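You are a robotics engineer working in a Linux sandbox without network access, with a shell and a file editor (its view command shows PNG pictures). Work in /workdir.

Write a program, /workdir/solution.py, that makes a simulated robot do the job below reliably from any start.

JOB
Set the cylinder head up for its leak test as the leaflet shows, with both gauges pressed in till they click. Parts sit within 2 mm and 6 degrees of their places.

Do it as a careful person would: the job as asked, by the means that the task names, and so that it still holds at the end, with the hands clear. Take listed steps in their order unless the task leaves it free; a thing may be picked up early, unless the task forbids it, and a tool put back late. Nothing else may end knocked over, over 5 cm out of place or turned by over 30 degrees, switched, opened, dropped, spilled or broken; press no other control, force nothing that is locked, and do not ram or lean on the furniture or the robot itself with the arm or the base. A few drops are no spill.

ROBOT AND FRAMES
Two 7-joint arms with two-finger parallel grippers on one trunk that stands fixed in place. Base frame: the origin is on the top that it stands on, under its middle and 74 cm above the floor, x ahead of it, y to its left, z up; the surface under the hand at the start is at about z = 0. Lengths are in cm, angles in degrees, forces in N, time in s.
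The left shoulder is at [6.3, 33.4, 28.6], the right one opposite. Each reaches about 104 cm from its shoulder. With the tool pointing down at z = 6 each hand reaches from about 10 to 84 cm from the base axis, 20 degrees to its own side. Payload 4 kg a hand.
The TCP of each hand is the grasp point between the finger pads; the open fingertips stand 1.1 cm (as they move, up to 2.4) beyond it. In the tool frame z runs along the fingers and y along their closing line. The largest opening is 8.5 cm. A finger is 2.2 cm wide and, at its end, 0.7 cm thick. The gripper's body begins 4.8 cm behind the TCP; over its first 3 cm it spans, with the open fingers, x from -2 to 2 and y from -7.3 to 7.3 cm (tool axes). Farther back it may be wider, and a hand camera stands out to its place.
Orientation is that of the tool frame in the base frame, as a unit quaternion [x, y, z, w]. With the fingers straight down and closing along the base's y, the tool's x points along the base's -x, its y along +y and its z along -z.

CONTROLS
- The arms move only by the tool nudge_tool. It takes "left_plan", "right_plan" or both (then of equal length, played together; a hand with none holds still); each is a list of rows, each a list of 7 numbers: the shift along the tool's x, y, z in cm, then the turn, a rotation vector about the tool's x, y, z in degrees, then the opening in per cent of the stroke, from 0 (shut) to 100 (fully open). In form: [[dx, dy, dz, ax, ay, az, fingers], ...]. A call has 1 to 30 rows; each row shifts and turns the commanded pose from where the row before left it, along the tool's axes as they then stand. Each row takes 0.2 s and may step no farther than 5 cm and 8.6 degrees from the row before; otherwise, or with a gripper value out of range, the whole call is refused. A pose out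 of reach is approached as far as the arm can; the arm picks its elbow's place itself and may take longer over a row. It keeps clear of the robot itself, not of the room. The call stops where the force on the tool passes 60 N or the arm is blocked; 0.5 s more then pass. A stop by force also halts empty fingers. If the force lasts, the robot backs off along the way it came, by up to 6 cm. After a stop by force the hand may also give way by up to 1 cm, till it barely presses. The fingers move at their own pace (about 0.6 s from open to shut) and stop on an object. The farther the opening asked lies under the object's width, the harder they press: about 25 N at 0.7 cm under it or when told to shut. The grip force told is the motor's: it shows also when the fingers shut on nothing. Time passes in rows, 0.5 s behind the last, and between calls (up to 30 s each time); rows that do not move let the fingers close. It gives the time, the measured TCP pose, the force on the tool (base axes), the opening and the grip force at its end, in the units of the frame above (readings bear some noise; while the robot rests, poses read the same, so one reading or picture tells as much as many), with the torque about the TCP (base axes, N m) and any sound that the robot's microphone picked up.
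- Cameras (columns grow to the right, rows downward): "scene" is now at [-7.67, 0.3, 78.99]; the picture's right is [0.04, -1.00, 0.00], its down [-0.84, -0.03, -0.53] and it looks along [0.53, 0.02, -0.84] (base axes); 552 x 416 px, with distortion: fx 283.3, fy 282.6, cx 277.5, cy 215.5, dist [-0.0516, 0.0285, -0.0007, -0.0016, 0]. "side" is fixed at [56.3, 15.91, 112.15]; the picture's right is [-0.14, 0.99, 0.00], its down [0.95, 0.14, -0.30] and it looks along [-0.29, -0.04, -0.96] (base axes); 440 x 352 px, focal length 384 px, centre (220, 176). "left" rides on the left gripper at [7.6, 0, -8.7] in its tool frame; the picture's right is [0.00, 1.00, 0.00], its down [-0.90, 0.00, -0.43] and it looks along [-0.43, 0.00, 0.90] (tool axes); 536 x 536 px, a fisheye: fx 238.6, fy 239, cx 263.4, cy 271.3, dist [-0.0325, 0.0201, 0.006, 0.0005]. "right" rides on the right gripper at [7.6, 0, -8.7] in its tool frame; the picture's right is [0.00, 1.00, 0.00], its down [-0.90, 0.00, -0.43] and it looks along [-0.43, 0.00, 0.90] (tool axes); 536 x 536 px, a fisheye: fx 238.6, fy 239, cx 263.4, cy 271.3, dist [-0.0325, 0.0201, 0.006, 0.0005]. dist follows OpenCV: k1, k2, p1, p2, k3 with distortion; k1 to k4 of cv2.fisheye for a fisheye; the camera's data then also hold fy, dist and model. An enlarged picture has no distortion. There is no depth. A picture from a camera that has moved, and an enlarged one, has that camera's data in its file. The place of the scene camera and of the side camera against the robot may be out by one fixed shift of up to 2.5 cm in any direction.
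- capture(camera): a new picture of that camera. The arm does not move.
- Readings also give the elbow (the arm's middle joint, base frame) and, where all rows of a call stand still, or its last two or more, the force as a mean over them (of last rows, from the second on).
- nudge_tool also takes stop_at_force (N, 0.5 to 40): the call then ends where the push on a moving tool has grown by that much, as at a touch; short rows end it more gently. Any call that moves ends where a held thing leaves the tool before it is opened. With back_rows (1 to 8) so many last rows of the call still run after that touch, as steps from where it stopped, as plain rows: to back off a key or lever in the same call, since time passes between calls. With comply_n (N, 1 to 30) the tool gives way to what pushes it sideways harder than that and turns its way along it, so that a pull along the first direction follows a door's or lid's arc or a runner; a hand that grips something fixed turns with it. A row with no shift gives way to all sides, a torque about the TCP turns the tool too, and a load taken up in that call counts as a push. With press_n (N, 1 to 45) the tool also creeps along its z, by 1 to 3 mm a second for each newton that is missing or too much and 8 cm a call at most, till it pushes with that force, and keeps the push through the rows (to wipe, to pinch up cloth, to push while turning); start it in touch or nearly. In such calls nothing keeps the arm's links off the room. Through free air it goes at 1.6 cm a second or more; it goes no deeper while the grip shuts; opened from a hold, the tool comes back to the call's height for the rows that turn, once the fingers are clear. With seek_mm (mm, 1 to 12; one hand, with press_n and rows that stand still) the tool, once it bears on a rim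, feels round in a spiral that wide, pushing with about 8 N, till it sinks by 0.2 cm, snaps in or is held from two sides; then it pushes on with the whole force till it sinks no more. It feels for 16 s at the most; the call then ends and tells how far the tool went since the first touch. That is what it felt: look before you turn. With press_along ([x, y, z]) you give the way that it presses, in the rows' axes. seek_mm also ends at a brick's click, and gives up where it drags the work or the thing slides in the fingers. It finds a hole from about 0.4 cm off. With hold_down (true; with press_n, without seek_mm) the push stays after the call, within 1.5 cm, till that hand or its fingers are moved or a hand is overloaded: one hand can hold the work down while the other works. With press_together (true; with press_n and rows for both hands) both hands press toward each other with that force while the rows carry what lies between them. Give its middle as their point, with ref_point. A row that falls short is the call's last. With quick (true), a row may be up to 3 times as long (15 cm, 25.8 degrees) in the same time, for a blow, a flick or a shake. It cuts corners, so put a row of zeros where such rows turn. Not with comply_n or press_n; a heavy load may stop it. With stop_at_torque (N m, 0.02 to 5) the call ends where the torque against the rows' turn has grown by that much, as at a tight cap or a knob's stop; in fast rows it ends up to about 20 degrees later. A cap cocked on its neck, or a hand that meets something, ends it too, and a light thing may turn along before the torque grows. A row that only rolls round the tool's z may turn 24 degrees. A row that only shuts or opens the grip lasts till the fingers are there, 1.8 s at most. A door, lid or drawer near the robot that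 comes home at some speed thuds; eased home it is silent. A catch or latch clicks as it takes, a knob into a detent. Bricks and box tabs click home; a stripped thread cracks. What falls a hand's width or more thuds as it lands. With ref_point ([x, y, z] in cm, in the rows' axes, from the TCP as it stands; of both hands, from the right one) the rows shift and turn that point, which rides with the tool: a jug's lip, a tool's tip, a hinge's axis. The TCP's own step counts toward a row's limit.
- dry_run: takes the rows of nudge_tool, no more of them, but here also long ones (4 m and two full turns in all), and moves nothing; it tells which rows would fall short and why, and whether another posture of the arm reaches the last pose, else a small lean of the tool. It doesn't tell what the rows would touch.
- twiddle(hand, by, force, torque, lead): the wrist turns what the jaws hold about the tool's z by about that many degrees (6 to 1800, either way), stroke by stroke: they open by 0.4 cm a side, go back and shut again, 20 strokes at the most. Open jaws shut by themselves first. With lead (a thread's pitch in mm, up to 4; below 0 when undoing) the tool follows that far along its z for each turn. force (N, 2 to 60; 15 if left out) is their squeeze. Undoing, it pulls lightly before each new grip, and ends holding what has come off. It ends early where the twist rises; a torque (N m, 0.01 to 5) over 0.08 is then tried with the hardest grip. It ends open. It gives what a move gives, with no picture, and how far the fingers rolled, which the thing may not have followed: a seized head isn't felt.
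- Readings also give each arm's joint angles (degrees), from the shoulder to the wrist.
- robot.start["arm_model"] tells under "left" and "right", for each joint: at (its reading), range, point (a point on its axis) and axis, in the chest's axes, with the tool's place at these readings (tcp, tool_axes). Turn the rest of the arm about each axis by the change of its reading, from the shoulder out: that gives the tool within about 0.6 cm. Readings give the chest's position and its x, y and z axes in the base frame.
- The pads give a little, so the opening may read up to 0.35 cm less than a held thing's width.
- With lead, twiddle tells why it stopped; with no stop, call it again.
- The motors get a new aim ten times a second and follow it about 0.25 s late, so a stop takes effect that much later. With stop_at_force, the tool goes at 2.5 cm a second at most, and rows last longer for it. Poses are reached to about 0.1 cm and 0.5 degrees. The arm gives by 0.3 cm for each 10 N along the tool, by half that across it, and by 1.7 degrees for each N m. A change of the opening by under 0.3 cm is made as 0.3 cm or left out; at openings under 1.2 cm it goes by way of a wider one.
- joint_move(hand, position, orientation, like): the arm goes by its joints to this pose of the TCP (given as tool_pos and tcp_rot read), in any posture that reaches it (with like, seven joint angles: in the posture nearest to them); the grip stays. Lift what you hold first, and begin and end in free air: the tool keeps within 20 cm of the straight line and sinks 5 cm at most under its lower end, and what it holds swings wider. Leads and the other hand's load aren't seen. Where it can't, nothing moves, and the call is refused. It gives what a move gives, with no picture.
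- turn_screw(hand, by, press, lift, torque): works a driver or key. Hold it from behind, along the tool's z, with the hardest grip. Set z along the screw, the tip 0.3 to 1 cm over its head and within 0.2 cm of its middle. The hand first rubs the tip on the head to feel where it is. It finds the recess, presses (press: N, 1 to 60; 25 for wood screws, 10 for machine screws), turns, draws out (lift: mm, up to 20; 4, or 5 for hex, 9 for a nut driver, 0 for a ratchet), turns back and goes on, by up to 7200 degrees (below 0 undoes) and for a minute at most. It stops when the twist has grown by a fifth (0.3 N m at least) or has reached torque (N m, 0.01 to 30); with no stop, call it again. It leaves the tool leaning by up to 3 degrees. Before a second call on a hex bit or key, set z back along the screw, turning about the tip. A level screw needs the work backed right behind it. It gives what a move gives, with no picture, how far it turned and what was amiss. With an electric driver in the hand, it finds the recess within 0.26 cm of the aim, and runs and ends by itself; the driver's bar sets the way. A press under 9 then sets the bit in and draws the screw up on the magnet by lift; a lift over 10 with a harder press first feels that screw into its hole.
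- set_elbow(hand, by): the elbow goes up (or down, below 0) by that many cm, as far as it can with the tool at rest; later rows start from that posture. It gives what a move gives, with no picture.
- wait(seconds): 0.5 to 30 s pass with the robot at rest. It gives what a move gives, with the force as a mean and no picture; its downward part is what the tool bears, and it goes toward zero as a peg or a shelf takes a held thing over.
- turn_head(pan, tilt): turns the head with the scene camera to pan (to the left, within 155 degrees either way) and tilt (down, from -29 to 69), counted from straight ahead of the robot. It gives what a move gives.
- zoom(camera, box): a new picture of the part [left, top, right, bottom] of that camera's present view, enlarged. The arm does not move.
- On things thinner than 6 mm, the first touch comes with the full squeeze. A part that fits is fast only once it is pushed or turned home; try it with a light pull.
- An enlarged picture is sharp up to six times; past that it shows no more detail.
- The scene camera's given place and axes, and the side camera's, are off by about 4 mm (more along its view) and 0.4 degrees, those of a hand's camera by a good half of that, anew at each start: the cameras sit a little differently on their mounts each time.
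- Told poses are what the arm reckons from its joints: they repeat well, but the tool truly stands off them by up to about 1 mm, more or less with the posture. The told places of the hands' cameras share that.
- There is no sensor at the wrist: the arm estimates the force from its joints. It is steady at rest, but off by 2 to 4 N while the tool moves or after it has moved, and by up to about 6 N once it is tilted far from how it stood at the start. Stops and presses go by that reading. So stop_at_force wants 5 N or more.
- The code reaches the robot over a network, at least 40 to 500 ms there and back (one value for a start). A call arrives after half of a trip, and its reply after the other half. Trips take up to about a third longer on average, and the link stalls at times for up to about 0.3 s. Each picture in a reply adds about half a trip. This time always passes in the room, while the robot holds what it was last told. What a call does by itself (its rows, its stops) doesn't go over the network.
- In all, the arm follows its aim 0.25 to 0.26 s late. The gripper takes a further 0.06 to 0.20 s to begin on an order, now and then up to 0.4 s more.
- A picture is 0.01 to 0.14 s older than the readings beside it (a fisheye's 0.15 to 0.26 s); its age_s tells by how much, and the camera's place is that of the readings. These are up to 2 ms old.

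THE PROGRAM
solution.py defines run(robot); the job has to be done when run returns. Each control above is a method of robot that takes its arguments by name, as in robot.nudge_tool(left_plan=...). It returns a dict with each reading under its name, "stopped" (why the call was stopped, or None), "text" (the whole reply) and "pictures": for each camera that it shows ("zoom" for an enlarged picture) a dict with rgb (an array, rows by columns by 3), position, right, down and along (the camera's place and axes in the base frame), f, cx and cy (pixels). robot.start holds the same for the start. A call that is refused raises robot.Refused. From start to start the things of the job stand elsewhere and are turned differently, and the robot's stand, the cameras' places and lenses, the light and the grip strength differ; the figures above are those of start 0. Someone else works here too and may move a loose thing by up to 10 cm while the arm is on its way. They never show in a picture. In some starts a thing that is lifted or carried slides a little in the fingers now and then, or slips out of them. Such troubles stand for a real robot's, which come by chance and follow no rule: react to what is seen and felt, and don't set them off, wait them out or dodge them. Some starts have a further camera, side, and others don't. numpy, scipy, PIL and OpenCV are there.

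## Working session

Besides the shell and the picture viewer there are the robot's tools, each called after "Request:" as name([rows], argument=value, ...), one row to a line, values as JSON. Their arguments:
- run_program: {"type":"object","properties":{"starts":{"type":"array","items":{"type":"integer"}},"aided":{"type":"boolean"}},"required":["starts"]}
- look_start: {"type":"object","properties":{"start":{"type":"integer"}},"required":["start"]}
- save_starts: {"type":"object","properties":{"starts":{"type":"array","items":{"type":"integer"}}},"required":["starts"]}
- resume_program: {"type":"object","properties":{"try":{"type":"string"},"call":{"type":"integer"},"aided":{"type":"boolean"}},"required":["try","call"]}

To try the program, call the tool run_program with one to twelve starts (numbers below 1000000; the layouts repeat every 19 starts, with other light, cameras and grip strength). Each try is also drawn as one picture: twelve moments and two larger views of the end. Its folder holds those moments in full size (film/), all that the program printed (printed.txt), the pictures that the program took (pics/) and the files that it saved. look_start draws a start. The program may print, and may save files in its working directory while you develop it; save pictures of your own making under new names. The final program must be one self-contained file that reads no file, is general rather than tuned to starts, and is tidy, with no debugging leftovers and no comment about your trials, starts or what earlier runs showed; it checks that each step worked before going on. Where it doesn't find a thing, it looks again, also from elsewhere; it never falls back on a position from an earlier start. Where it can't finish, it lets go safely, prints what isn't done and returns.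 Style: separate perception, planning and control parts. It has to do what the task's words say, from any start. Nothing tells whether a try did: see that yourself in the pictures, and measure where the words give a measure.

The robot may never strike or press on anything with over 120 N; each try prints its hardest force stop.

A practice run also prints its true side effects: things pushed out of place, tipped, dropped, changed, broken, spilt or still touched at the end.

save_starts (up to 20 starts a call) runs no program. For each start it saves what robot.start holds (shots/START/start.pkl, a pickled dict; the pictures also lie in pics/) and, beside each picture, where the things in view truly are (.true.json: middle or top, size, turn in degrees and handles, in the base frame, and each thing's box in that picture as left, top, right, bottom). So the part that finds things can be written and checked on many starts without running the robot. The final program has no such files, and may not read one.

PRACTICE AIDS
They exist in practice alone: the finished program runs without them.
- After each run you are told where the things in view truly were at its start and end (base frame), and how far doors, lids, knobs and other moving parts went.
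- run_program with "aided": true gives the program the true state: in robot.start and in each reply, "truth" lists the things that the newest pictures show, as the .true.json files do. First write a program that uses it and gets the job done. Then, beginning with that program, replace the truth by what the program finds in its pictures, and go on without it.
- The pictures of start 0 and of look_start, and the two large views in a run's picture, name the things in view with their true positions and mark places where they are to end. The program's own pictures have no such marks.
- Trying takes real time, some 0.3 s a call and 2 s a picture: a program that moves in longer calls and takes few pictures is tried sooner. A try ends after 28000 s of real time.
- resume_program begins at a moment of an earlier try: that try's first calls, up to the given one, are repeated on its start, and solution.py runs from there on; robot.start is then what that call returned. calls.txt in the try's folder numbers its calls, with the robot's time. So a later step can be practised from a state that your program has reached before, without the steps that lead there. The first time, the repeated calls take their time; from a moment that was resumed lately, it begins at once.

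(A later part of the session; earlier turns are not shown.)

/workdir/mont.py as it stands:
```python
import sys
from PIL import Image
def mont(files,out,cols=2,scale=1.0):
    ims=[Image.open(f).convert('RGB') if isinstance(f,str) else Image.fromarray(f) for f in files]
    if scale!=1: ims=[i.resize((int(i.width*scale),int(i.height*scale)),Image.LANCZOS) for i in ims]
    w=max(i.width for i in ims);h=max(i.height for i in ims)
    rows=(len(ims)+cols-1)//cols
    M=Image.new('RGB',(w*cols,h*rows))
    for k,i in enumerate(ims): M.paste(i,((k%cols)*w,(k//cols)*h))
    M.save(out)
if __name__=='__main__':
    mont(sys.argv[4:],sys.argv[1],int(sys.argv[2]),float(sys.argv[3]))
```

View /workdir/tmp/a.png

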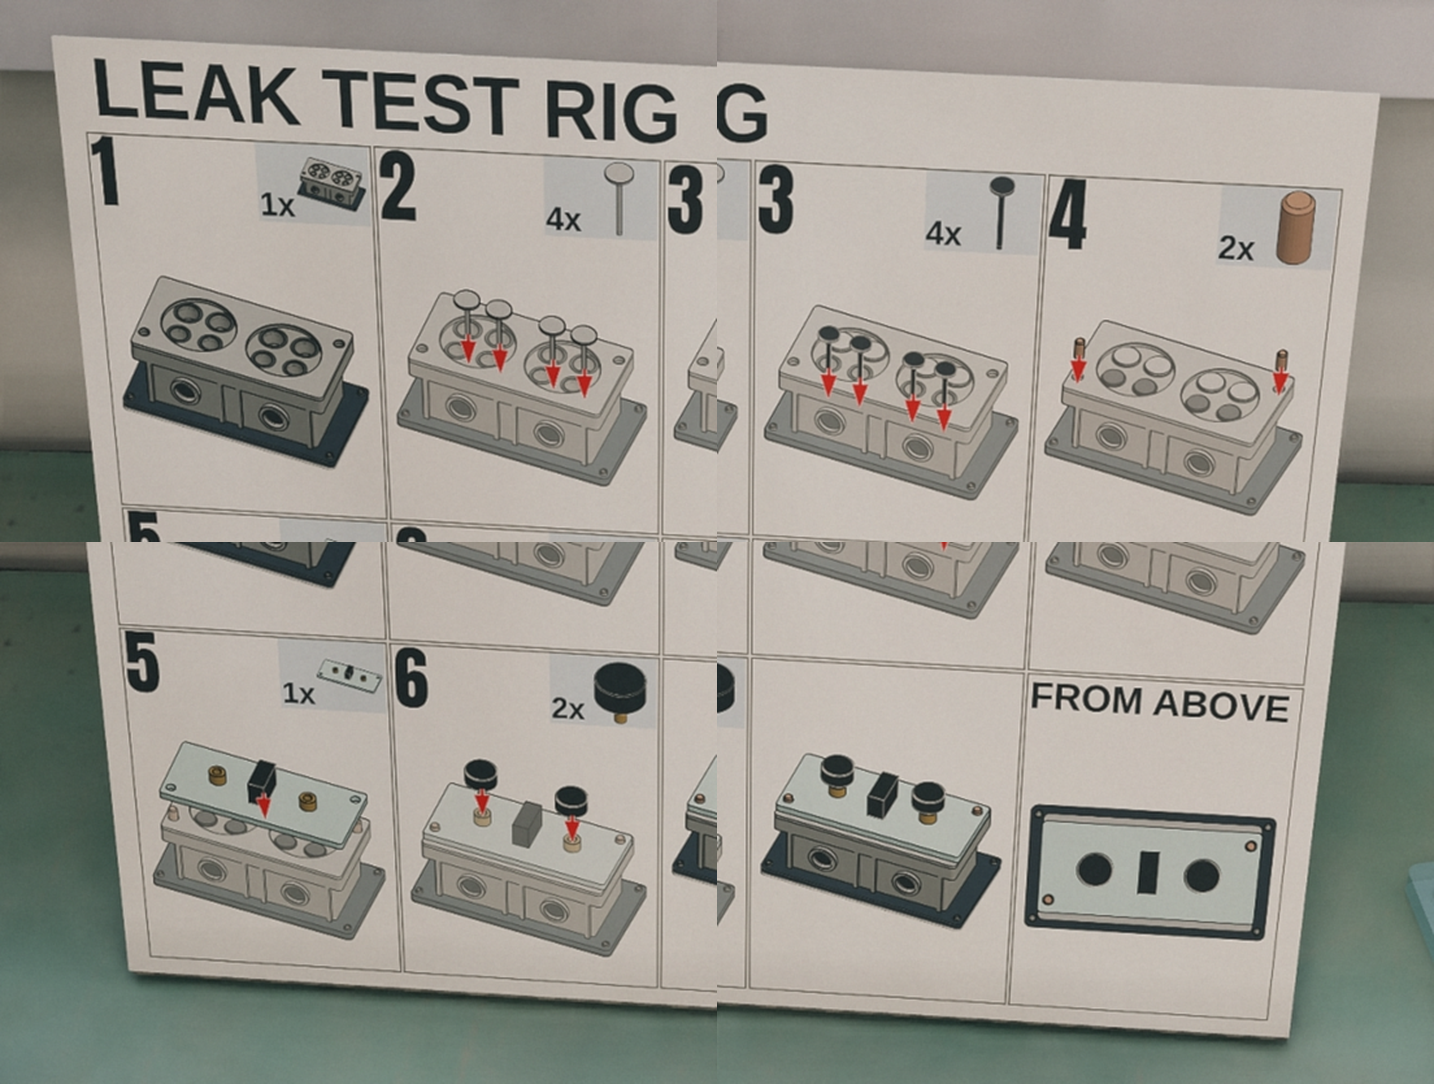

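View /workdir/tmp/b.png

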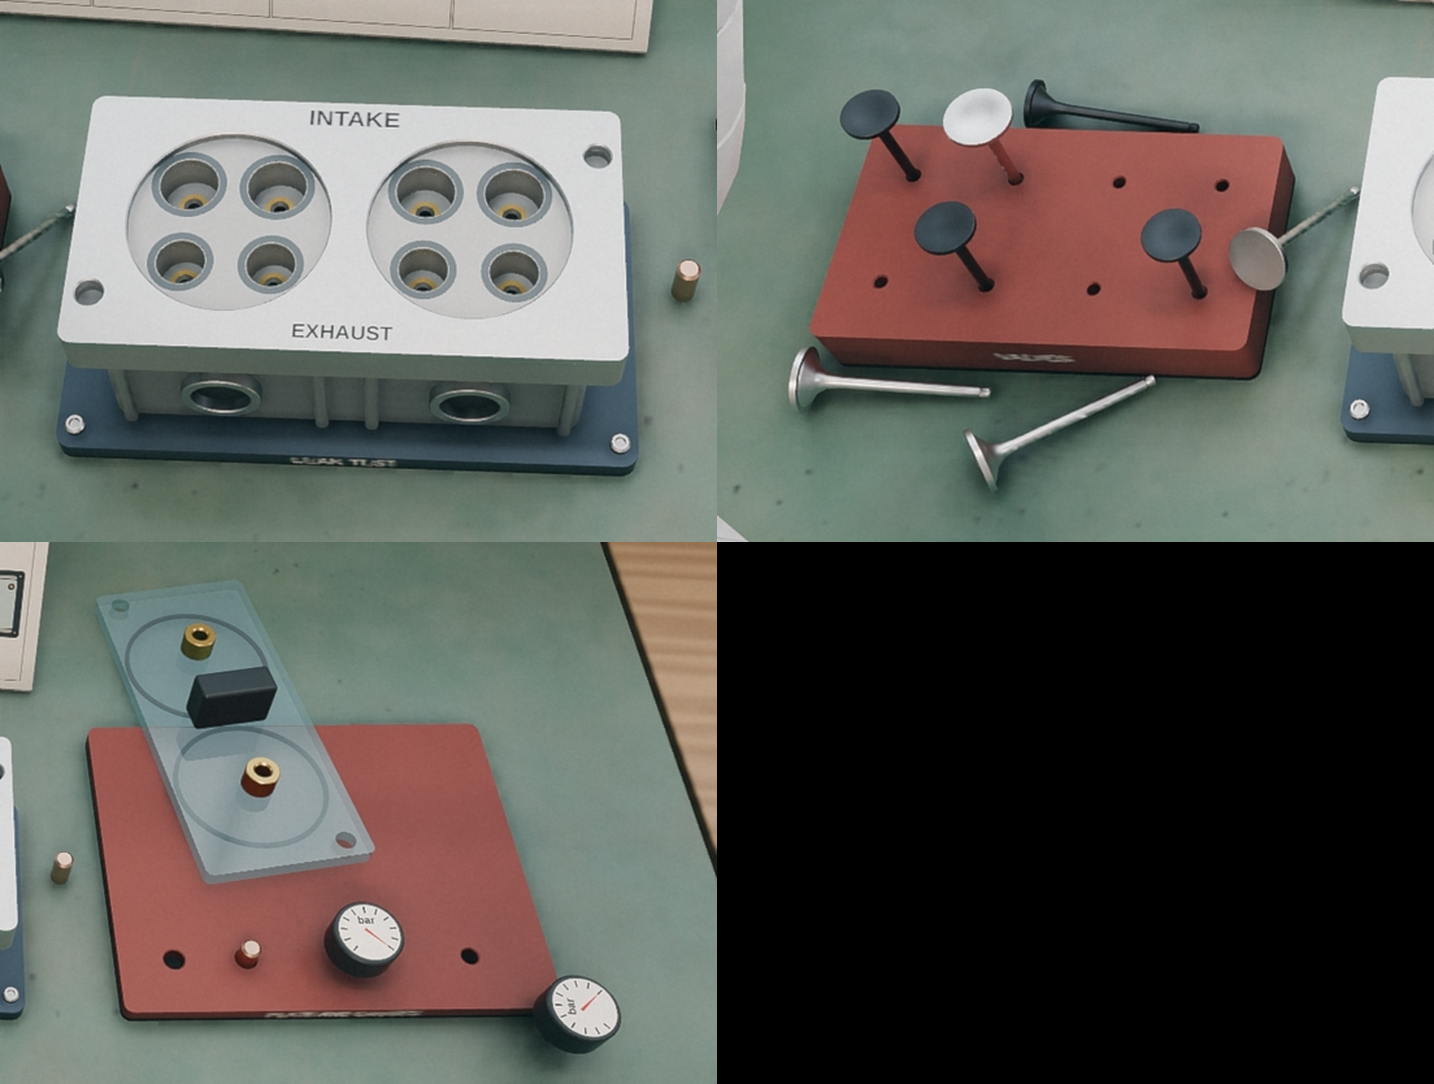

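```bash
cd /workdir; cat > summ.py <<'EOF'
import json,glob,pickle,sys
for s in map(int,sys.argv[1:]):
    th={}
    for f in glob.glob(f'shots/{s}/pics/*.true.json'):
        for t in json.load(open(f))['things']:
            th[(t['name'],tuple(t['centre']))]=t
    d=pickle.load(open(f'shots/{s}/start.pkl','rb'))
    print('== start',s,list(d['pictures']),d['left_tool_pos'],d['right_tool_pos'],d['head pan, tilt'],d['pictures']['scene']['position'],d['chest position'])
    for k in sorted(th):
        t=th[k]; print('   ',t['name'][:7],t['centre'],t['yaw'],t['tilt'],end=';')
    print()
EOF
python3 summ.py $(seq 0 18) | sed 's/    / /g'
```

```text
== start 0 ['scene', 'right', 'left', 'side'] [49.16, 39.62, 29.09] [37.58, -2.16, 39.34] [2.0, 57.7] [-7.67  0.3  78.99] [0.01, -0.02, 28.59]
 deck do [29.1, -22.8, 1.7] -45.0 0; deck do [35.1, -11.7, 1.3] 124.0 0; exhaust [31.0, 26.2, 4.8] -90.0 0; exhaust [31.0, 36.6, 4.8] -90.0 0; exhaust [37.0, 41.8, 4.8] -90.0 0; exhaust [42.5, 33.4, 0.8] 175.0 83; intake  [25.3, 32.0, 0.9] -135.0 81; intake  [26.7, 40.7, 0.9] -180.0 81; intake  [35.4, 21.7, 2.5] -110.0 58; intake  [37.0, 36.6, 4.8] -90.0 0; leak te [60.3, 10.2, 13.3] -92.0 0; test he [32.5, 5.0, 5.3] -90.0 0; test pl [47.0, -23.4, 3.6] -168.0 6; vacuum  [25.2, -41.3, 2.3] -4.0 0; vacuum  [29.4, -29.4, 2.7] -87.0 0; valve b [34.0, 34.0, 1.7] -90.0 0;
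== start 1 ['scene', 'right', 'left', 'side'] [38.43, 45.18, 36.64] [37.54, 3.18, 26.71] [6.8, 60.6] [-8.18  0.93 78.58] [-0.01, -0.01, 28.58]
 deck do [24.9, -1.6, 1.3] 161.0 0; deck do [28.0, -15.4, 1.7] -81.0 0; exhaust [18.1, 35.0, 4.4] 55.0 180; exhaust [23.2, 47.2, 4.8] -87.0 0; exhaust [28.9, 52.7, 4.8] -87.0 0; exhaust [29.5, 42.3, 4.8] -87.0 0; gauge b [35.8, -19.8, 0.7] -81.0 0; intake  [23.0, 52.4, 4.8] -87.0 0; intake  [23.5, 42.0, 4.8] -87.0 0; intake  [29.2, 47.5, 4.8] -87.0 0; intake  [33.9, 36.9, 2.6] 174.0 58; leak te [56.3, 21.5, 13.3] -92.0 0; test he [27.5, 15.0, 5.3] -90.0 0; test pl [42.8, -29.1, 3.7] -82.0 0; vacuum  [29.0, -21.8, 2.7] -81.0 0; vacuum  [30.2, -29.2, 2.7] -81.0 0;
== start 2 ['scene', 'right', 'left', 'side'] [46.91, 44.74, 34.16] [37.57, -2.55, 31.71] [3.7, 61.4] [-8.26  0.51 78.46] [-0.01, -0.01, 28.58]
 deck do [19.6, -36.4, 1.3] 30.0 0; deck do [43.2, -17.6, 1.3] -166.0 0; exhaust [22.4, 30.8, 4.8] -103.0 0; exhaust [24.8, 40.9, 4.8] -103.0 0; exhaust [29.4, 34.5, 4.8] -103.0 0; exhaust [31.2, 50.6, 0.8] -143.0 83; gauge b [31.1, -19.7, 0.7] -89.0 0; intake  [22.9, 49.6, 3.4] 6.0 68; intake  [23.6, 35.8, 4.8] -103.0 0; intake  [28.2, 29.4, 4.8] -103.0 0; intake  [30.6, 39.5, 4.8] -103.0 0; leak te [56.5, 20.2, 13.3] -89.0 0; test he [27.5, 10.0, 5.3] -90.0 0; test pl [35.1, -19.7, 3.7] -89.0 0; vacuum  [24.1, -20.8, 2.7] -89.0 0; vacuum  [24.2, -28.3, 2.7] -89.0 0;
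== start 3 ['scene', 'right', 'left', 'side'] [39.45, 37.43, 39.64] [37.32, -4.85, 39.61] [-2.3, 63.9] [-8.65 -0.29 78.14] [-0.01, 0.0, 28.59]
 deck do [19.1, -23.1, 1.7] -97.0 0; deck do [19.7, -18.6, 1.7] -97.0 0; exhaust [21.0, 26.2, 4.8] -90.0 0; exhaust [21.0, 36.6, 4.8] -90.0 0; exhaust [27.0, 31.4, 4.8] -90.0 0; exhaust [27.0, 41.8, 4.8] -90.0 0; intake  [16.8, 25.9, 0.9] -4.0 81; intake  [21.0, 31.4, 4.8] -90.0 0; intake  [21.6, 44.7, 4.4] 168.0 4; intake  [27.0, 26.2, 4.8] -90.0 0; leak te [50.6, 9.6, 13.3] -85.0 0; test he [22.5, 5.0, 5.3] -90.0 0; test pl [29.8, -37.2, 3.7] 71.0 0; vacuum  [17.4, -37.0, 2.7] -97.0 0; vacuum  [18.3, -29.5, 2.7] -97.0 0; valve b [24.0, 34.0, 1.7] -90.0 0;
== start 4 ['scene', 'right', 'left', 'side'] [52.5, 24.87, 28.96] [42.86, -16.72, 35.26] [-7.5, 68.3] [-9.44 -0.87 77.6 ] [-0.02, -0.01, 28.59]
 deck do [21.9, -23.9, 1.7] -88.0 0; deck do [22.1, -28.4, 1.7] -88.0 0; exhaust [19.3, 19.9, 0.8] 27.0 83; exhaust [24.6, 31.9, 4.8] -95.0 0; exhaust [30.2, 26.2, 4.8] -95.0 0; exhaust [31.1, 36.5, 4.8] -95.0 0; intake  [20.2, 35.3, 0.9] 179.0 81; intake  [24.2, 26.7, 4.8] -95.0 0; intake  [29.7, 21.0, 4.8] -95.0 0; intake  [30.6, 31.4, 4.8] -95.0 0; leak te [55.0, 7.4, 13.3] -94.0 0; test he [27.5, 0.0, 5.3] -90.0 0; test pl [41.2, -34.5, 3.5] 103.0 9; vacuum  [22.2, -34.9, 2.7] -88.0 0; vacuum  [22.4, -42.4, 2.7] -88.0 0; valve b [27.4, 29.0, 1.7] -95.0 0;
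== start 5 ['scene', 'right', 'left', 'side'] [50.38, 37.36, 31.66] [37.35, -4.07, 38.72] [5.5, 61.0] [-8.21  0.75 78.53] [-0.0, -0.01, 28.56]
 deck do [29.5, -21.0, 1.7] -90.0 0; deck do [31.0, -11.6, 1.3] -144.0 0; exhaust [14.5, 22.3, 0.8] -100.0 83; exhaust [26.2, 38.9, 0.8] -163.0 83; exhaust [37.0, 31.4, 4.8] -90.0 0; exhaust [39.3, 52.1, 0.8] -143.0 83; intake  [27.0, 47.4, 0.9] -50.0 81; intake  [31.0, 31.4, 4.8] -90.0 0; intake  [34.0, 23.3, 4.4] -100.0 4; intake  [37.0, 36.6, 4.8] -90.0 0; leak te [61.4, 13.7, 13.3] -87.0 0; test he [32.5, 5.0, 5.3] -90.0 0; test pl [48.0, -28.2, 3.6] -48.0 6; vacuum  [24.7, -39.6, 2.3] 118.0 0; vacuum  [29.5, -27.5, 2.7] -90.0 0; valve b [34.0, 34.0, 1.7] -90.0 0;
== start 6 ['scene', 'right', 'left', 'side'] [39.84, 46.49, 37.03] [37.62, -0.32, 34.15] [7.3, 62.4] [-8.46  0.97 78.33] [0.0, -0.01, 28.58]
 deck do [32.1, -36.3, 1.3] -93.0 0; deck do [34.8, -6.5, 1.3] -177.0 0; exhaust [24.2, 33.8, 4.8] -101.0 0; exhaust [26.2, 44.1, 4.8] -101.0 0; exhaust [34.3, 37.4, 4.4] 29.0 4; exhaust [37.3, 49.3, 0.8] -158.0 83; intake  [25.2, 39.0, 4.8] -101.0 0; intake  [27.2, 49.2, 4.8] -101.0 0; intake  [30.6, 28.8, 3.1] -16.0 65; intake  [37.3, 43.8, 2.5] -73.0 58; leak te [55.5, 20.5, 13.3] -85.0 0; test he [27.5, 10.0, 5.3] -90.0 0; test pl [35.5, -21.5, 3.7] -90.0 0; vacuum  [19.9, -33.5, 2.3] -127.0 0; vacuum  [24.5, -22.5, 2.7] -90.0 0; valve b [28.6, 40.9, 1.7] -101.0 0;
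== start 7 ['scene', 'right', 'left', 'side'] [42.36, 18.11, 34.31] [35.41, -12.76, 39.38] [2.2, 57.9] [-7.71  0.33 78.96] [-0.01, 0.0, 28.58]
 deck do [22.9, -24.2, 1.7] -90.0 0; deck do [23.0, -19.7, 1.7] -90.0 0; exhaust [27.6, 19.4, 4.8] -96.0 0; exhaust [28.6, 29.8, 4.8] -96.0 0; exhaust [34.0, 24.0, 4.8] -96.0 0; exhaust [34.3, 40.5, 0.8] 37.0 83; intake  [28.1, 24.6, 4.8] -96.0 0; intake  [30.0, 38.3, 3.4] -123.0 69; intake  [33.5, 18.8, 4.8] -96.0 0; intake  [34.6, 29.2, 4.8] -96.0 0; leak te [55.6, 5.5, 13.3] -88.0 0; test he [27.5, 0.0, 5.3] -90.0 0; test pl [42.2, -32.9, 3.4] 85.0 10; vacuum  [22.9, -30.7, 2.7] -90.0 0; vacuum  [23.2, -44.6, 2.3] -14.0 0; valve b [31.3, 26.9, 1.7] -96.0 0;
== start 8 ['scene', 'right', 'left', 'side'] [42.66, 17.35, 35.2] [35.54, -12.29, 38.16] [-3.9, 59.0] [-7.89 -0.55 78.81] [0.01, 0.02, 28.58]
 deck do [23.3, -26.6, 1.7] -89.0 0; deck do [23.3, -22.1, 1.7] -89.0 0; exhaust [26.3, 22.3, 4.8] -94.0 0; exhaust [26.9, 32.7, 4.8] -94.0 0; exhaust [32.6, 27.1, 4.8] -94.0 0; exhaust [33.2, 37.5, 4.8] -94.0 0; intake  [26.6, 27.5, 4.8] -94.0 0; intake  [27.2, 37.9, 4.8] -94.0 0; intake  [32.3, 21.9, 4.8] -94.0 0; intake  [32.9, 32.3, 4.8] -94.0 0; leak te [56.4, 4.3, 13.3] -89.0 0; test he [27.5, 0.0, 5.3] -90.0 0; test pl [38.9, -33.7, 3.7] -60.0 0; vacuum  [20.9, -46.3, 2.3] -19.0 0; vacuum  [23.4, -33.1, 2.7] -89.0 0; valve b [29.8, 29.9, 1.7] -94.0 0;
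== start 9 ['scene', 'right', 'left', 'side'] [33.8, 16.57, 36.57] [42.78, -16.78, 37.52] [-7.3, 66.2] [-9.08 -0.88 77.85] [-0.0, 0.01, 28.58]
 deck do [23.0, -28.1, 1.7] -95.0 0; deck do [23.4, -23.6, 1.7] -95.0 0; exhaust [24.7, 33.3, 4.8] -86.0 0; exhaust [31.4, 17.0, 0.8] -96.0 83; exhaust [34.0, 40.6, 0.8] 14.0 83; exhaust [38.1, 20.3, 0.8] 170.0 83; intake  [21.2, 22.9, 0.9] 1.0 81; intake  [24.4, 38.5, 4.8] -86.0 0; intake  [25.0, 28.2, 4.8] -86.0 0; intake  [30.7, 33.7, 4.8] -86.0 0; leak te [55.7, 4.3, 13.3] -87.0 0; test he [27.5, 0.0, 5.3] -90.0 0; test pl [39.7, -37.4, 3.7] -146.0 0; vacuum  [21.8, -42.0, 2.7] -95.0 0; vacuum  [22.5, -34.5, 2.7] -95.0 0; valve b [27.9, 30.9, 1.7] -86.0 0;
== start 10 ['scene', 'right', 'left', 'side'] [43.96, 31.91, 33.82] [36.69, -8.25, 36.24] [-1.4, 68.8] [-9.46 -0.16 77.55] [-0.0, 0.0, 28.59]
 deck do [24.0, -16.8, 1.3] -147.0 0; deck do [25.3, -46.0, 1.3] -84.0 0; exhaust [21.9, 35.5, 0.8] -172.0 83; exhaust [26.0, 31.6, 4.8] -90.0 0; exhaust [27.2, 17.7, 3.4] -19.0 73; exhaust [36.7, 28.8, 2.5] -135.0 59; intake  [26.0, 26.4, 4.8] -90.0 0; intake  [30.5, 39.7, 4.4] 44.0 4; intake  [32.0, 21.2, 4.8] -90.0 0; intake  [32.0, 31.6, 4.8] -90.0 0; leak te [55.2, 5.9, 13.3] -89.0 0; test he [27.5, 0.0, 5.3] -90.0 0; test pl [35.5, -31.5, 3.7] -90.0 0; vacuum  [24.5, -40.0, 2.7] -90.0 0; vacuum  [24.5, -32.5, 2.7] -90.0 0; valve b [29.0, 29.0, 1.7] -90.0 0;
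== start 11 ['scene', 'right', 'left', 'side'] [49.36, 50.82, 28.84] [37.54, -2.22, 29.71] [0.0, 64.4] [-8.730e+00  1.000e-02  7.807e+01] [0.01, 0.02, 28.59]
 deck do [18.4, -17.4, 1.7] -92.0 0; deck do [25.6, -11.6, 1.3] 55.0 0; exhaust [15.0, 32.1, 2.1] 140.0 100; exhaust [21.0, 36.6, 4.8] -90.0 0; exhaust [27.0, 31.4, 4.8] -90.0 0; exhaust [27.0, 41.8, 4.8] -90.0 0; gauge b [25.0, -27.6, 0.7] -92.0 0; intake  [15.7, 28.9, 0.9] 26.0 81; intake  [21.0, 41.8, 4.8] -90.0 0; intake  [27.0, 36.6, 4.8] -90.0 0; intake  [31.8, 26.8, 2.6] -141.0 58; leak te [50.7, 16.8, 13.3] -91.0 0; test he [22.5, 5.0, 5.3] -90.0 0; test pl [32.4, -37.7, 3.7] -62.0 0; vacuum  [16.2, -41.4, 2.3] 136.0 0; vacuum  [17.9, -28.3, 2.7] -92.0 0;
== start 12 ['scene', 'right', 'left', 'side'] [20.85, 63.6, 31.8] [37.39, -33.55, 31.78] [-0.6, 68.8] [-9.460e+00 -7.000e-02  7.755e+01] [0.0, 0.02, 28.58]
 deck do [20.7, -18.7, 1.7] -93.0 0; deck do [22.1, -11.5, 1.3] 57.0 0; exhaust [13.7, 38.1, 0.8] 28.0 83; exhaust [20.8, 25.9, 4.8] -90.0 0; exhaust [24.7, 47.6, 0.8] 55.0 83; exhaust [26.8, 31.1, 4.8] -90.0 0; gauge b [27.2, -29.0, 0.7] -93.0 0; intake  [13.6, 31.8, 0.9] -108.0 81; intake  [20.9, 41.5, 4.8] -90.0 0; intake  [26.9, 36.3, 4.8] -90.0 0; intake  [30.4, 26.6, 3.4] -142.0 69; test pl [31.2, -29.2, 3.7] -93.0 0; vacuum  [19.7, -37.1, 2.7] -93.0 0; vacuum  [20.1, -29.7, 2.7] -93.0 0; valve b [23.9, 33.7, 1.7] -90.0 0;
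== start 13 ['scene', 'right', 'left', 'side'] [41.48, 19.86, 33.2] [43.15, -15.87, 29.93] [2.6, 61.3] [-8.23  0.36 78.49] [-0.01, -0.01, 28.58]
 deck do [19.8, -38.7, 1.3] 149.0 0; deck do [43.4, -30.5, 1.3] -36.0 0; exhaust [22.4, 21.1, 4.8] -90.0 0; exhaust [22.4, 31.5, 4.8] -90.0 0; exhaust [28.4, 26.3, 4.8] -90.0 0; exhaust [41.5, 37.1, 0.8] -93.0 83; gauge b [31.5, -31.5, 0.7] -90.0 0; intake  [22.4, 26.3, 4.8] -90.0 0; intake  [22.4, 36.7, 4.8] -90.0 0; intake  [28.4, 31.5, 4.8] -90.0 0; intake  [29.0, 17.5, 0.9] 92.0 81; leak te [55.2, 7.2, 13.3] -91.0 0; test he [27.5, 0.0, 5.3] -90.0 0; test pl [35.5, -31.5, 3.7] -90.0 0; vacuum  [24.5, -40.0, 2.7] -90.0 0; vacuum  [24.5, -32.5, 2.7] -90.0 0;
== start 14 ['scene', 'right', 'left', 'side'] [39.83, 23.0, 29.51] [37.41, -3.84, 33.71] [-3.9, 56.8] [-7.57 -0.58 79.11] [0.0, -0.02, 28.59]
 deck do [29.6, -22.8, 1.7] -109.0 0; deck do [47.8, -11.8, 1.3] 24.0 0; exhaust [31.8, 25.6, 4.8] -96.0 0; exhaust [32.9, 36.0, 4.8] -96.0 0; exhaust [38.3, 30.2, 4.8] -96.0 0; exhaust [39.4, 40.5, 4.8] -96.0 0; intake  [32.3, 30.8, 4.8] -96.0 0; intake  [33.4, 41.2, 4.8] -96.0 0; intake  [38.8, 35.4, 4.8] -96.0 0; intake  [42.5, 24.8, 2.6] -20.0 58; leak te [61.2, 3.7, 13.3] -92.0 0; test he [32.5, 5.0, 5.3] -90.0 0; test pl [44.7, -35.0, 3.6] -153.0 6; vacuum  [25.1, -36.1, 2.7] -109.0 0; vacuum  [27.5, -29.0, 2.7] -109.0 0; valve b [35.6, 33.1, 1.7] -96.0 0;
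== start 15 ['scene', 'right', 'left', 'side'] [51.17, 45.84, 33.01] [37.61, -0.21, 33.95] [2.9, 60.6] [-8.13  0.41 78.58] [0.0, -0.0, 28.59]
 deck do [28.7, -11.2, 0.6] 180.0 90; deck do [38.6, -12.0, 1.3] 129.0 0; exhaust [22.7, 39.3, 0.8] -53.0 83; exhaust [25.4, 27.0, 4.4] 7.0 180; exhaust [37.0, 41.8, 4.8] -90.0 0; exhaust [41.6, 48.5, 0.8] 1.0 83; intake  [31.0, 31.4, 4.8] -90.0 0; intake  [31.0, 41.8, 4.8] -90.0 0; intake  [37.0, 26.2, 4.8] -90.0 0; intake  [37.0, 36.6, 4.8] -90.0 0; leak te [62.1, 13.6, 13.3] -88.0 0; test he [32.5, 5.0, 5.3] -90.0 0; test pl [43.0, -28.0, 3.6] -42.0 6; vacuum  [24.9, -44.0, 2.1] 149.0 90; vacuum  [24.9, -35.2, 2.7] -93.0 0; valve b [34.0, 34.0, 1.7] -90.0 0;
== start 16 ['scene', 'right', 'left', 'side'] [31.61, 20.25, 38.91] [36.77, -8.02, 34.61] [1.1, 63.3] [-8.54  0.15 78.23] [-0.0, -0.01, 28.58]
 deck do [34.9, -41.4, 1.3] -107.0 0; deck do [48.4, -13.2, 1.3] 102.0 0; exhaust [31.7, 36.1, 4.8] -85.0 0; exhaust [32.5, 25.8, 4.8] -85.0 0; exhaust [37.2, 41.8, 4.8] -85.0 0; exhaust [38.1, 31.4, 4.8] -85.0 0; gauge b [36.5, -26.5, 0.7] -90.0 0; intake  [31.2, 41.3, 4.8] -85.0 0; intake  [32.1, 30.9, 4.8] -85.0 0; intake  [41.2, 37.9, 3.4] 57.0 69; intake  [42.2, 25.9, 0.9] 5.0 81; test he [32.5, 5.0, 5.3] -90.0 0; test pl [48.1, -28.7, 3.6] 11.0 6; vacuum  [24.7, -35.5, 2.3] -156.0 0; vacuum  [29.5, -27.5, 2.7] -90.0 0; valve b [34.9, 33.8, 1.7] -85.0 0;
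== start 17 ['scene', 'right', 'left', 'side'] [47.24, 26.81, 34.03] [42.44, -17.62, 31.23] [-2.5, 67.3] [-9.21 -0.3  77.72] [-0.0, -0.0, 28.59]
 deck do [17.8, -11.7, 1.3] -2.0 0; deck do [24.9, -41.1, 1.3] 164.0 0; exhaust [16.5, 26.3, 0.8] 11.0 83; exhaust [21.0, 26.2, 4.8] -90.0 0; exhaust [21.0, 36.6, 4.8] -90.0 0; exhaust [24.2, 47.7, 0.8] -142.0 83; gauge b [26.5, -26.5, 0.7] -90.0 0; intake  [21.0, 31.4, 4.8] -90.0 0; intake  [21.0, 41.8, 4.8] -90.0 0; intake  [27.0, 36.6, 4.8] -90.0 0; intake  [30.0, 22.9, 0.9] 150.0 81; leak te [50.0, 12.2, 13.3] -87.0 0; test he [22.5, 5.0, 5.3] -90.0 0; test pl [36.7, -23.3, 3.7] -167.0 0; vacuum  [17.4, -40.5, 2.3] 169.0 0; vacuum  [19.5, -27.5, 2.7] -90.0 0;
== start 18 ['scene', 'right', 'left', 'side'] [39.75, 23.11, 31.73] [37.44, -3.83, 32.79] [-4.4, 57.5] [-7.67 -0.64 79.03] [0.01, 0.01, 28.58]
 deck do [29.5, -20.3, 1.7] -91.0 0; deck do [29.6, -15.8, 1.7] -91.0 0; exhaust [27.0, 24.7, 0.8] -168.0 83; exhaust [31.0, 36.6, 4.8] -90.0 0; exhaust [40.8, 32.8, 3.4] -144.0 72; exhaust [41.4, 39.7, 0.8] -180.0 83; intake  [31.0, 31.4, 4.8] -90.0 0; intake  [31.0, 41.8, 4.8] -90.0 0; intake  [33.0, 23.3, 4.4] -14.0 3; intake  [37.0, 36.6, 4.8] -90.0 0; leak te [61.8, 14.0, 13.3] -92.0 0; test he [32.5, 5.0, 5.3] -90.0 0; test pl [48.4, -32.0, 3.5] -27.0 5; vacuum  [25.3, -40.2, 2.3] 126.0 0; vacuum  [29.4, -26.8, 2.7] -91.0 0; valve b [34.0, 34.0, 1.7] -90.0 0;
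```

```bash
cd /workdir; python3 mont.py tmp/a.png 3 1 $(for i in 1 2 3 4 5 6 7 8 9; do echo shots/$i/pics/000_scene.png; done); python3 mont.py tmp/b.png 3 1 $(for i in 10 11 12 13 14 15 16 17 18; do echo shots/$i/pics/000_scene.png; done)
```

```text
(no output)
```

View /workdir/tmp/a.png

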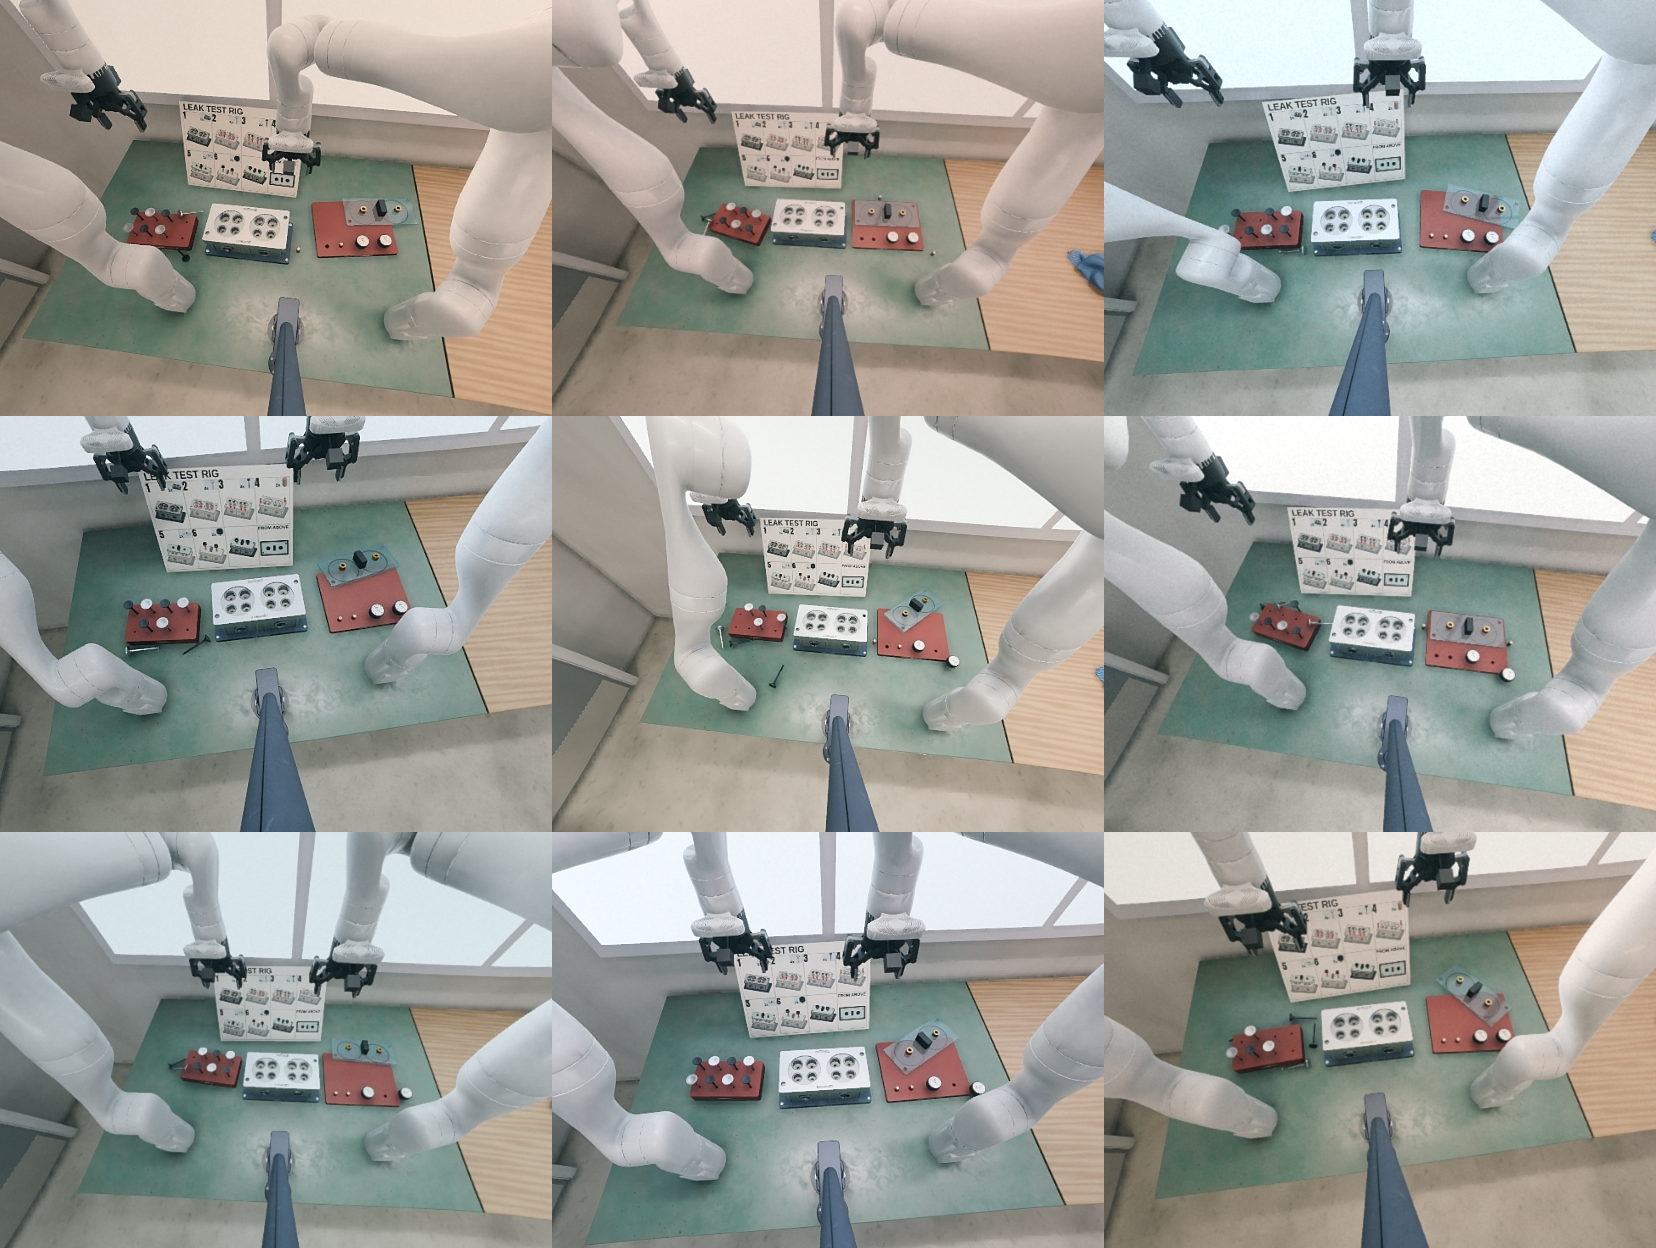

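View /workdir/tmp/b.png

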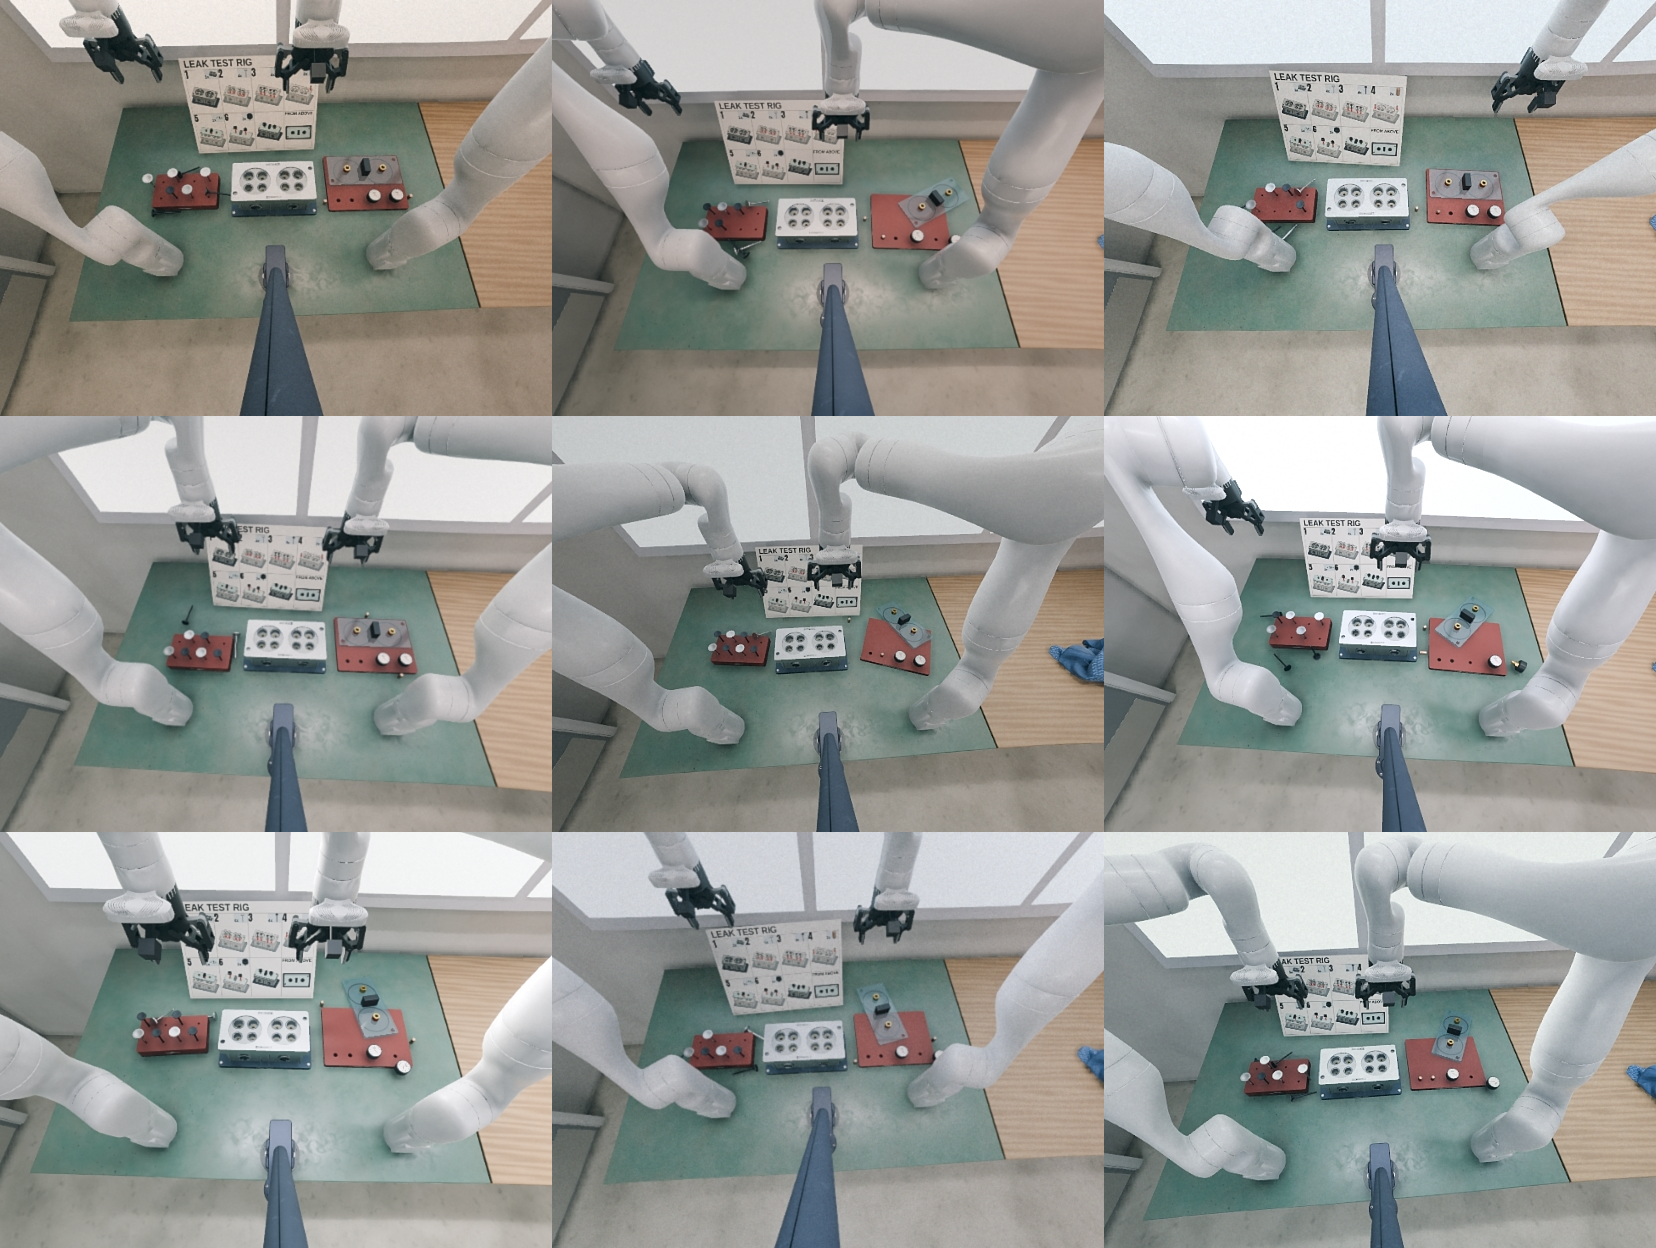

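```bash
cd /workdir; cat > dev.py <<'EOF'
import numpy as np, time, pickle, os
from scipy.spatial.transform import Rotation as Rot
DOWN=np.array([[-1.,0,0],[0,1,0],[0,0,-1]])
def Rz(a): return Rot.from_euler('z',a,degrees=True).as_matrix()
def Ry(a): return Rot.from_euler('y',a,degrees=True).as_matrix()
def Rx(a): return Rot.from_euler('x',a,degrees=True).as_matrix()
class Dev:
    def __init__(s,robot):
        s.r=robot; s.last=dict(robot.start); s.op={h:robot.start[h+'_opening']/8.5*100 for h in('left','right')}; s.log=[]
        s.op={h:min(100,v) for h,v in s.op.items()}
    def upd(s,r):
        s.last.update({k:v for k,v in r.items() if k!='pictures'}); return r
    def pose(s,h): return np.array(s.last[h+'_tool_pos']),Rot.from_quat(s.last[h+'_tcp_rot']).as_matrix()
    def move(s,h,p,R=None,op=None,step=4.,**kw):
        p0,R0=s.pose(h)
        if R is None:R=R0
        if op is not None: s.op[h]=op
        p=np.array(p,float); rv=Rot.from_matrix(R0.T@R).as_rotvec(degrees=True)
        n=max(1,int(np.ceil(max(np.linalg.norm(p-p0)/step,np.linalg.norm(rv)/8))))
        rows=[]
        for i in range(n):
            Ri=R0@Rot.from_rotvec(rv*i/n,degrees=True).as_matrix()
            rows.append([*map(float,Ri.T@(p-p0)/n),*map(float,rv/n),float(s.op[h])])
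        for i in range(0,n,30):
            r=s.upd(s.r.nudge_tool(**{h+'_plan':rows[i:i+30]},**kw))
        p1,R1=s.pose(h)
        print('move',h,p.round(2),'err',(p1-p).round(2),Rot.from_matrix(R1@R.T).as_rotvec(degrees=True).round(2),'F',r[h+'_ft_force'],'op',r[h+'_opening'],r['stopped'],r[h+'_joint angles'])
        return r
    def grip(s,h,op):
        s.op[h]=op
        r=s.upd(s.r.nudge_tool(**{h+'_plan':[[0,0,0,0,0,0,op]]})); print('grip',r[h+'_opening'],r[h+'_finger_force']); return r
    def keep(s,tag,pic):
        s.log.append(dict(tag=tag,pic=pic,state={k:v for k,v in s.last.items() if k!='arm_model'})); return pic
    def cap(s,c,tag=''):
        r=s.upd(s.r.capture(camera=c)); return s.keep(tag or c,r['pictures'][c])
    def zoom(s,c,box,tag=''):
        r=s.upd(s.r.zoom(camera=c,box=[int(round(b)) for b in box])); return s.keep(tag or 'z'+c,r['pictures']['zoom'])
    def save(s,name='log.pkl'): pickle.dump(s.log,open(name,'wb'))
def project(pic,P):
    P=np.asarray(P,float)-pic['position']
    x,y,z=P@pic['right'],P@pic['down'],P@pic['along']
    if pic.get('model')=='fisheye':
        r=np.hypot(x,y)+1e-12; t=np.arctan2(r,z); k=pic['dist']
        td=t*(1+k[0]*t**2+k[1]*t**4+k[2]*t**6+k[3]*t**8); u,v=x/r*td,y/r*td
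    else:
        u,v=x/z,y/z
        if pic.get('model')=='radial':
            k1,k2,p1,p2,k3=pic['dist']; r2=u*u+v*v; g=1+k1*r2+k2*r2**2+k3*r2**3
            u,v=u*g+2*p1*u*v+p2*(r2+2*u*u),v*g+p1*(r2+2*v*v)+2*p2*u*v
    return np.stack([pic['f']*u+pic['cx'],pic.get('fy',pic['f'])*v+pic['cy']],-1)
EOF
cat > solution.py <<'EOF'
import sys,os,time
print(os.getcwd(), os.listdir('.'), os.cpu_count(), __file__)
sys.path.insert(0,'/workdir')
from dev import *
def run(robot):
    d=Dev(robot); t=time.time()
    def zs(h,P,half,pic):
        c=project(pic,P); z=d.zoom(h,[c[0]-half,c[1]-half,c[0]+half,c[1]+half])
        print({k:v for k,v in z.items() if k!='rgb'},z['rgb'].shape,c,time.time()-t)
    d.move('right',[35,-30,30],DOWN)
    d.move('left',[34,5,22],DOWN)
    r=robot.capture(camera='left'); print(r['text'], r.keys())
    pic=d.cap('left'); print({k:v for k,v in pic.items() if k!='rgb'})
    zs('left',[32.5,5,10.6],170,pic)
    zs('left',[32.5,10,10.6],75,pic)
    zs('left',[32.5,0,10.6],75,pic)
    zs('left',[34,5,22],150,pic)
    d.move('left',[37.5,2,16],DOWN)
    pic=d.cap('left')
    zs('left',[30,2,8],45,pic)
    zs('left',[35,2,8],45,pic)
    zs('left',[35.5,-6,10.6],45,pic)
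    d.grip('left',0)
    zs('left',[37.5,2,16],80,pic)
    d.grip('left',100)
    d.move('left',[34,34,22],DOWN)
    d.move('left',[30,34,14],DOWN)
    pic=d.cap('left')
    zs('left',[26.7,40.7,0.9],70,pic)
    zs('left',[25.3,32,0.9],70,pic)
    d.move('right',[30,-28,12],DOWN)
    pic=d.cap('right')
    zs('right',[29.4,-29.4,3],55,pic)
    zs('right',[29.1,-22.8,2],45,pic)
    zs('right',[25.2,-41.3,2],55,pic)
    d.save()
EOF
```

```text
(no output)
```

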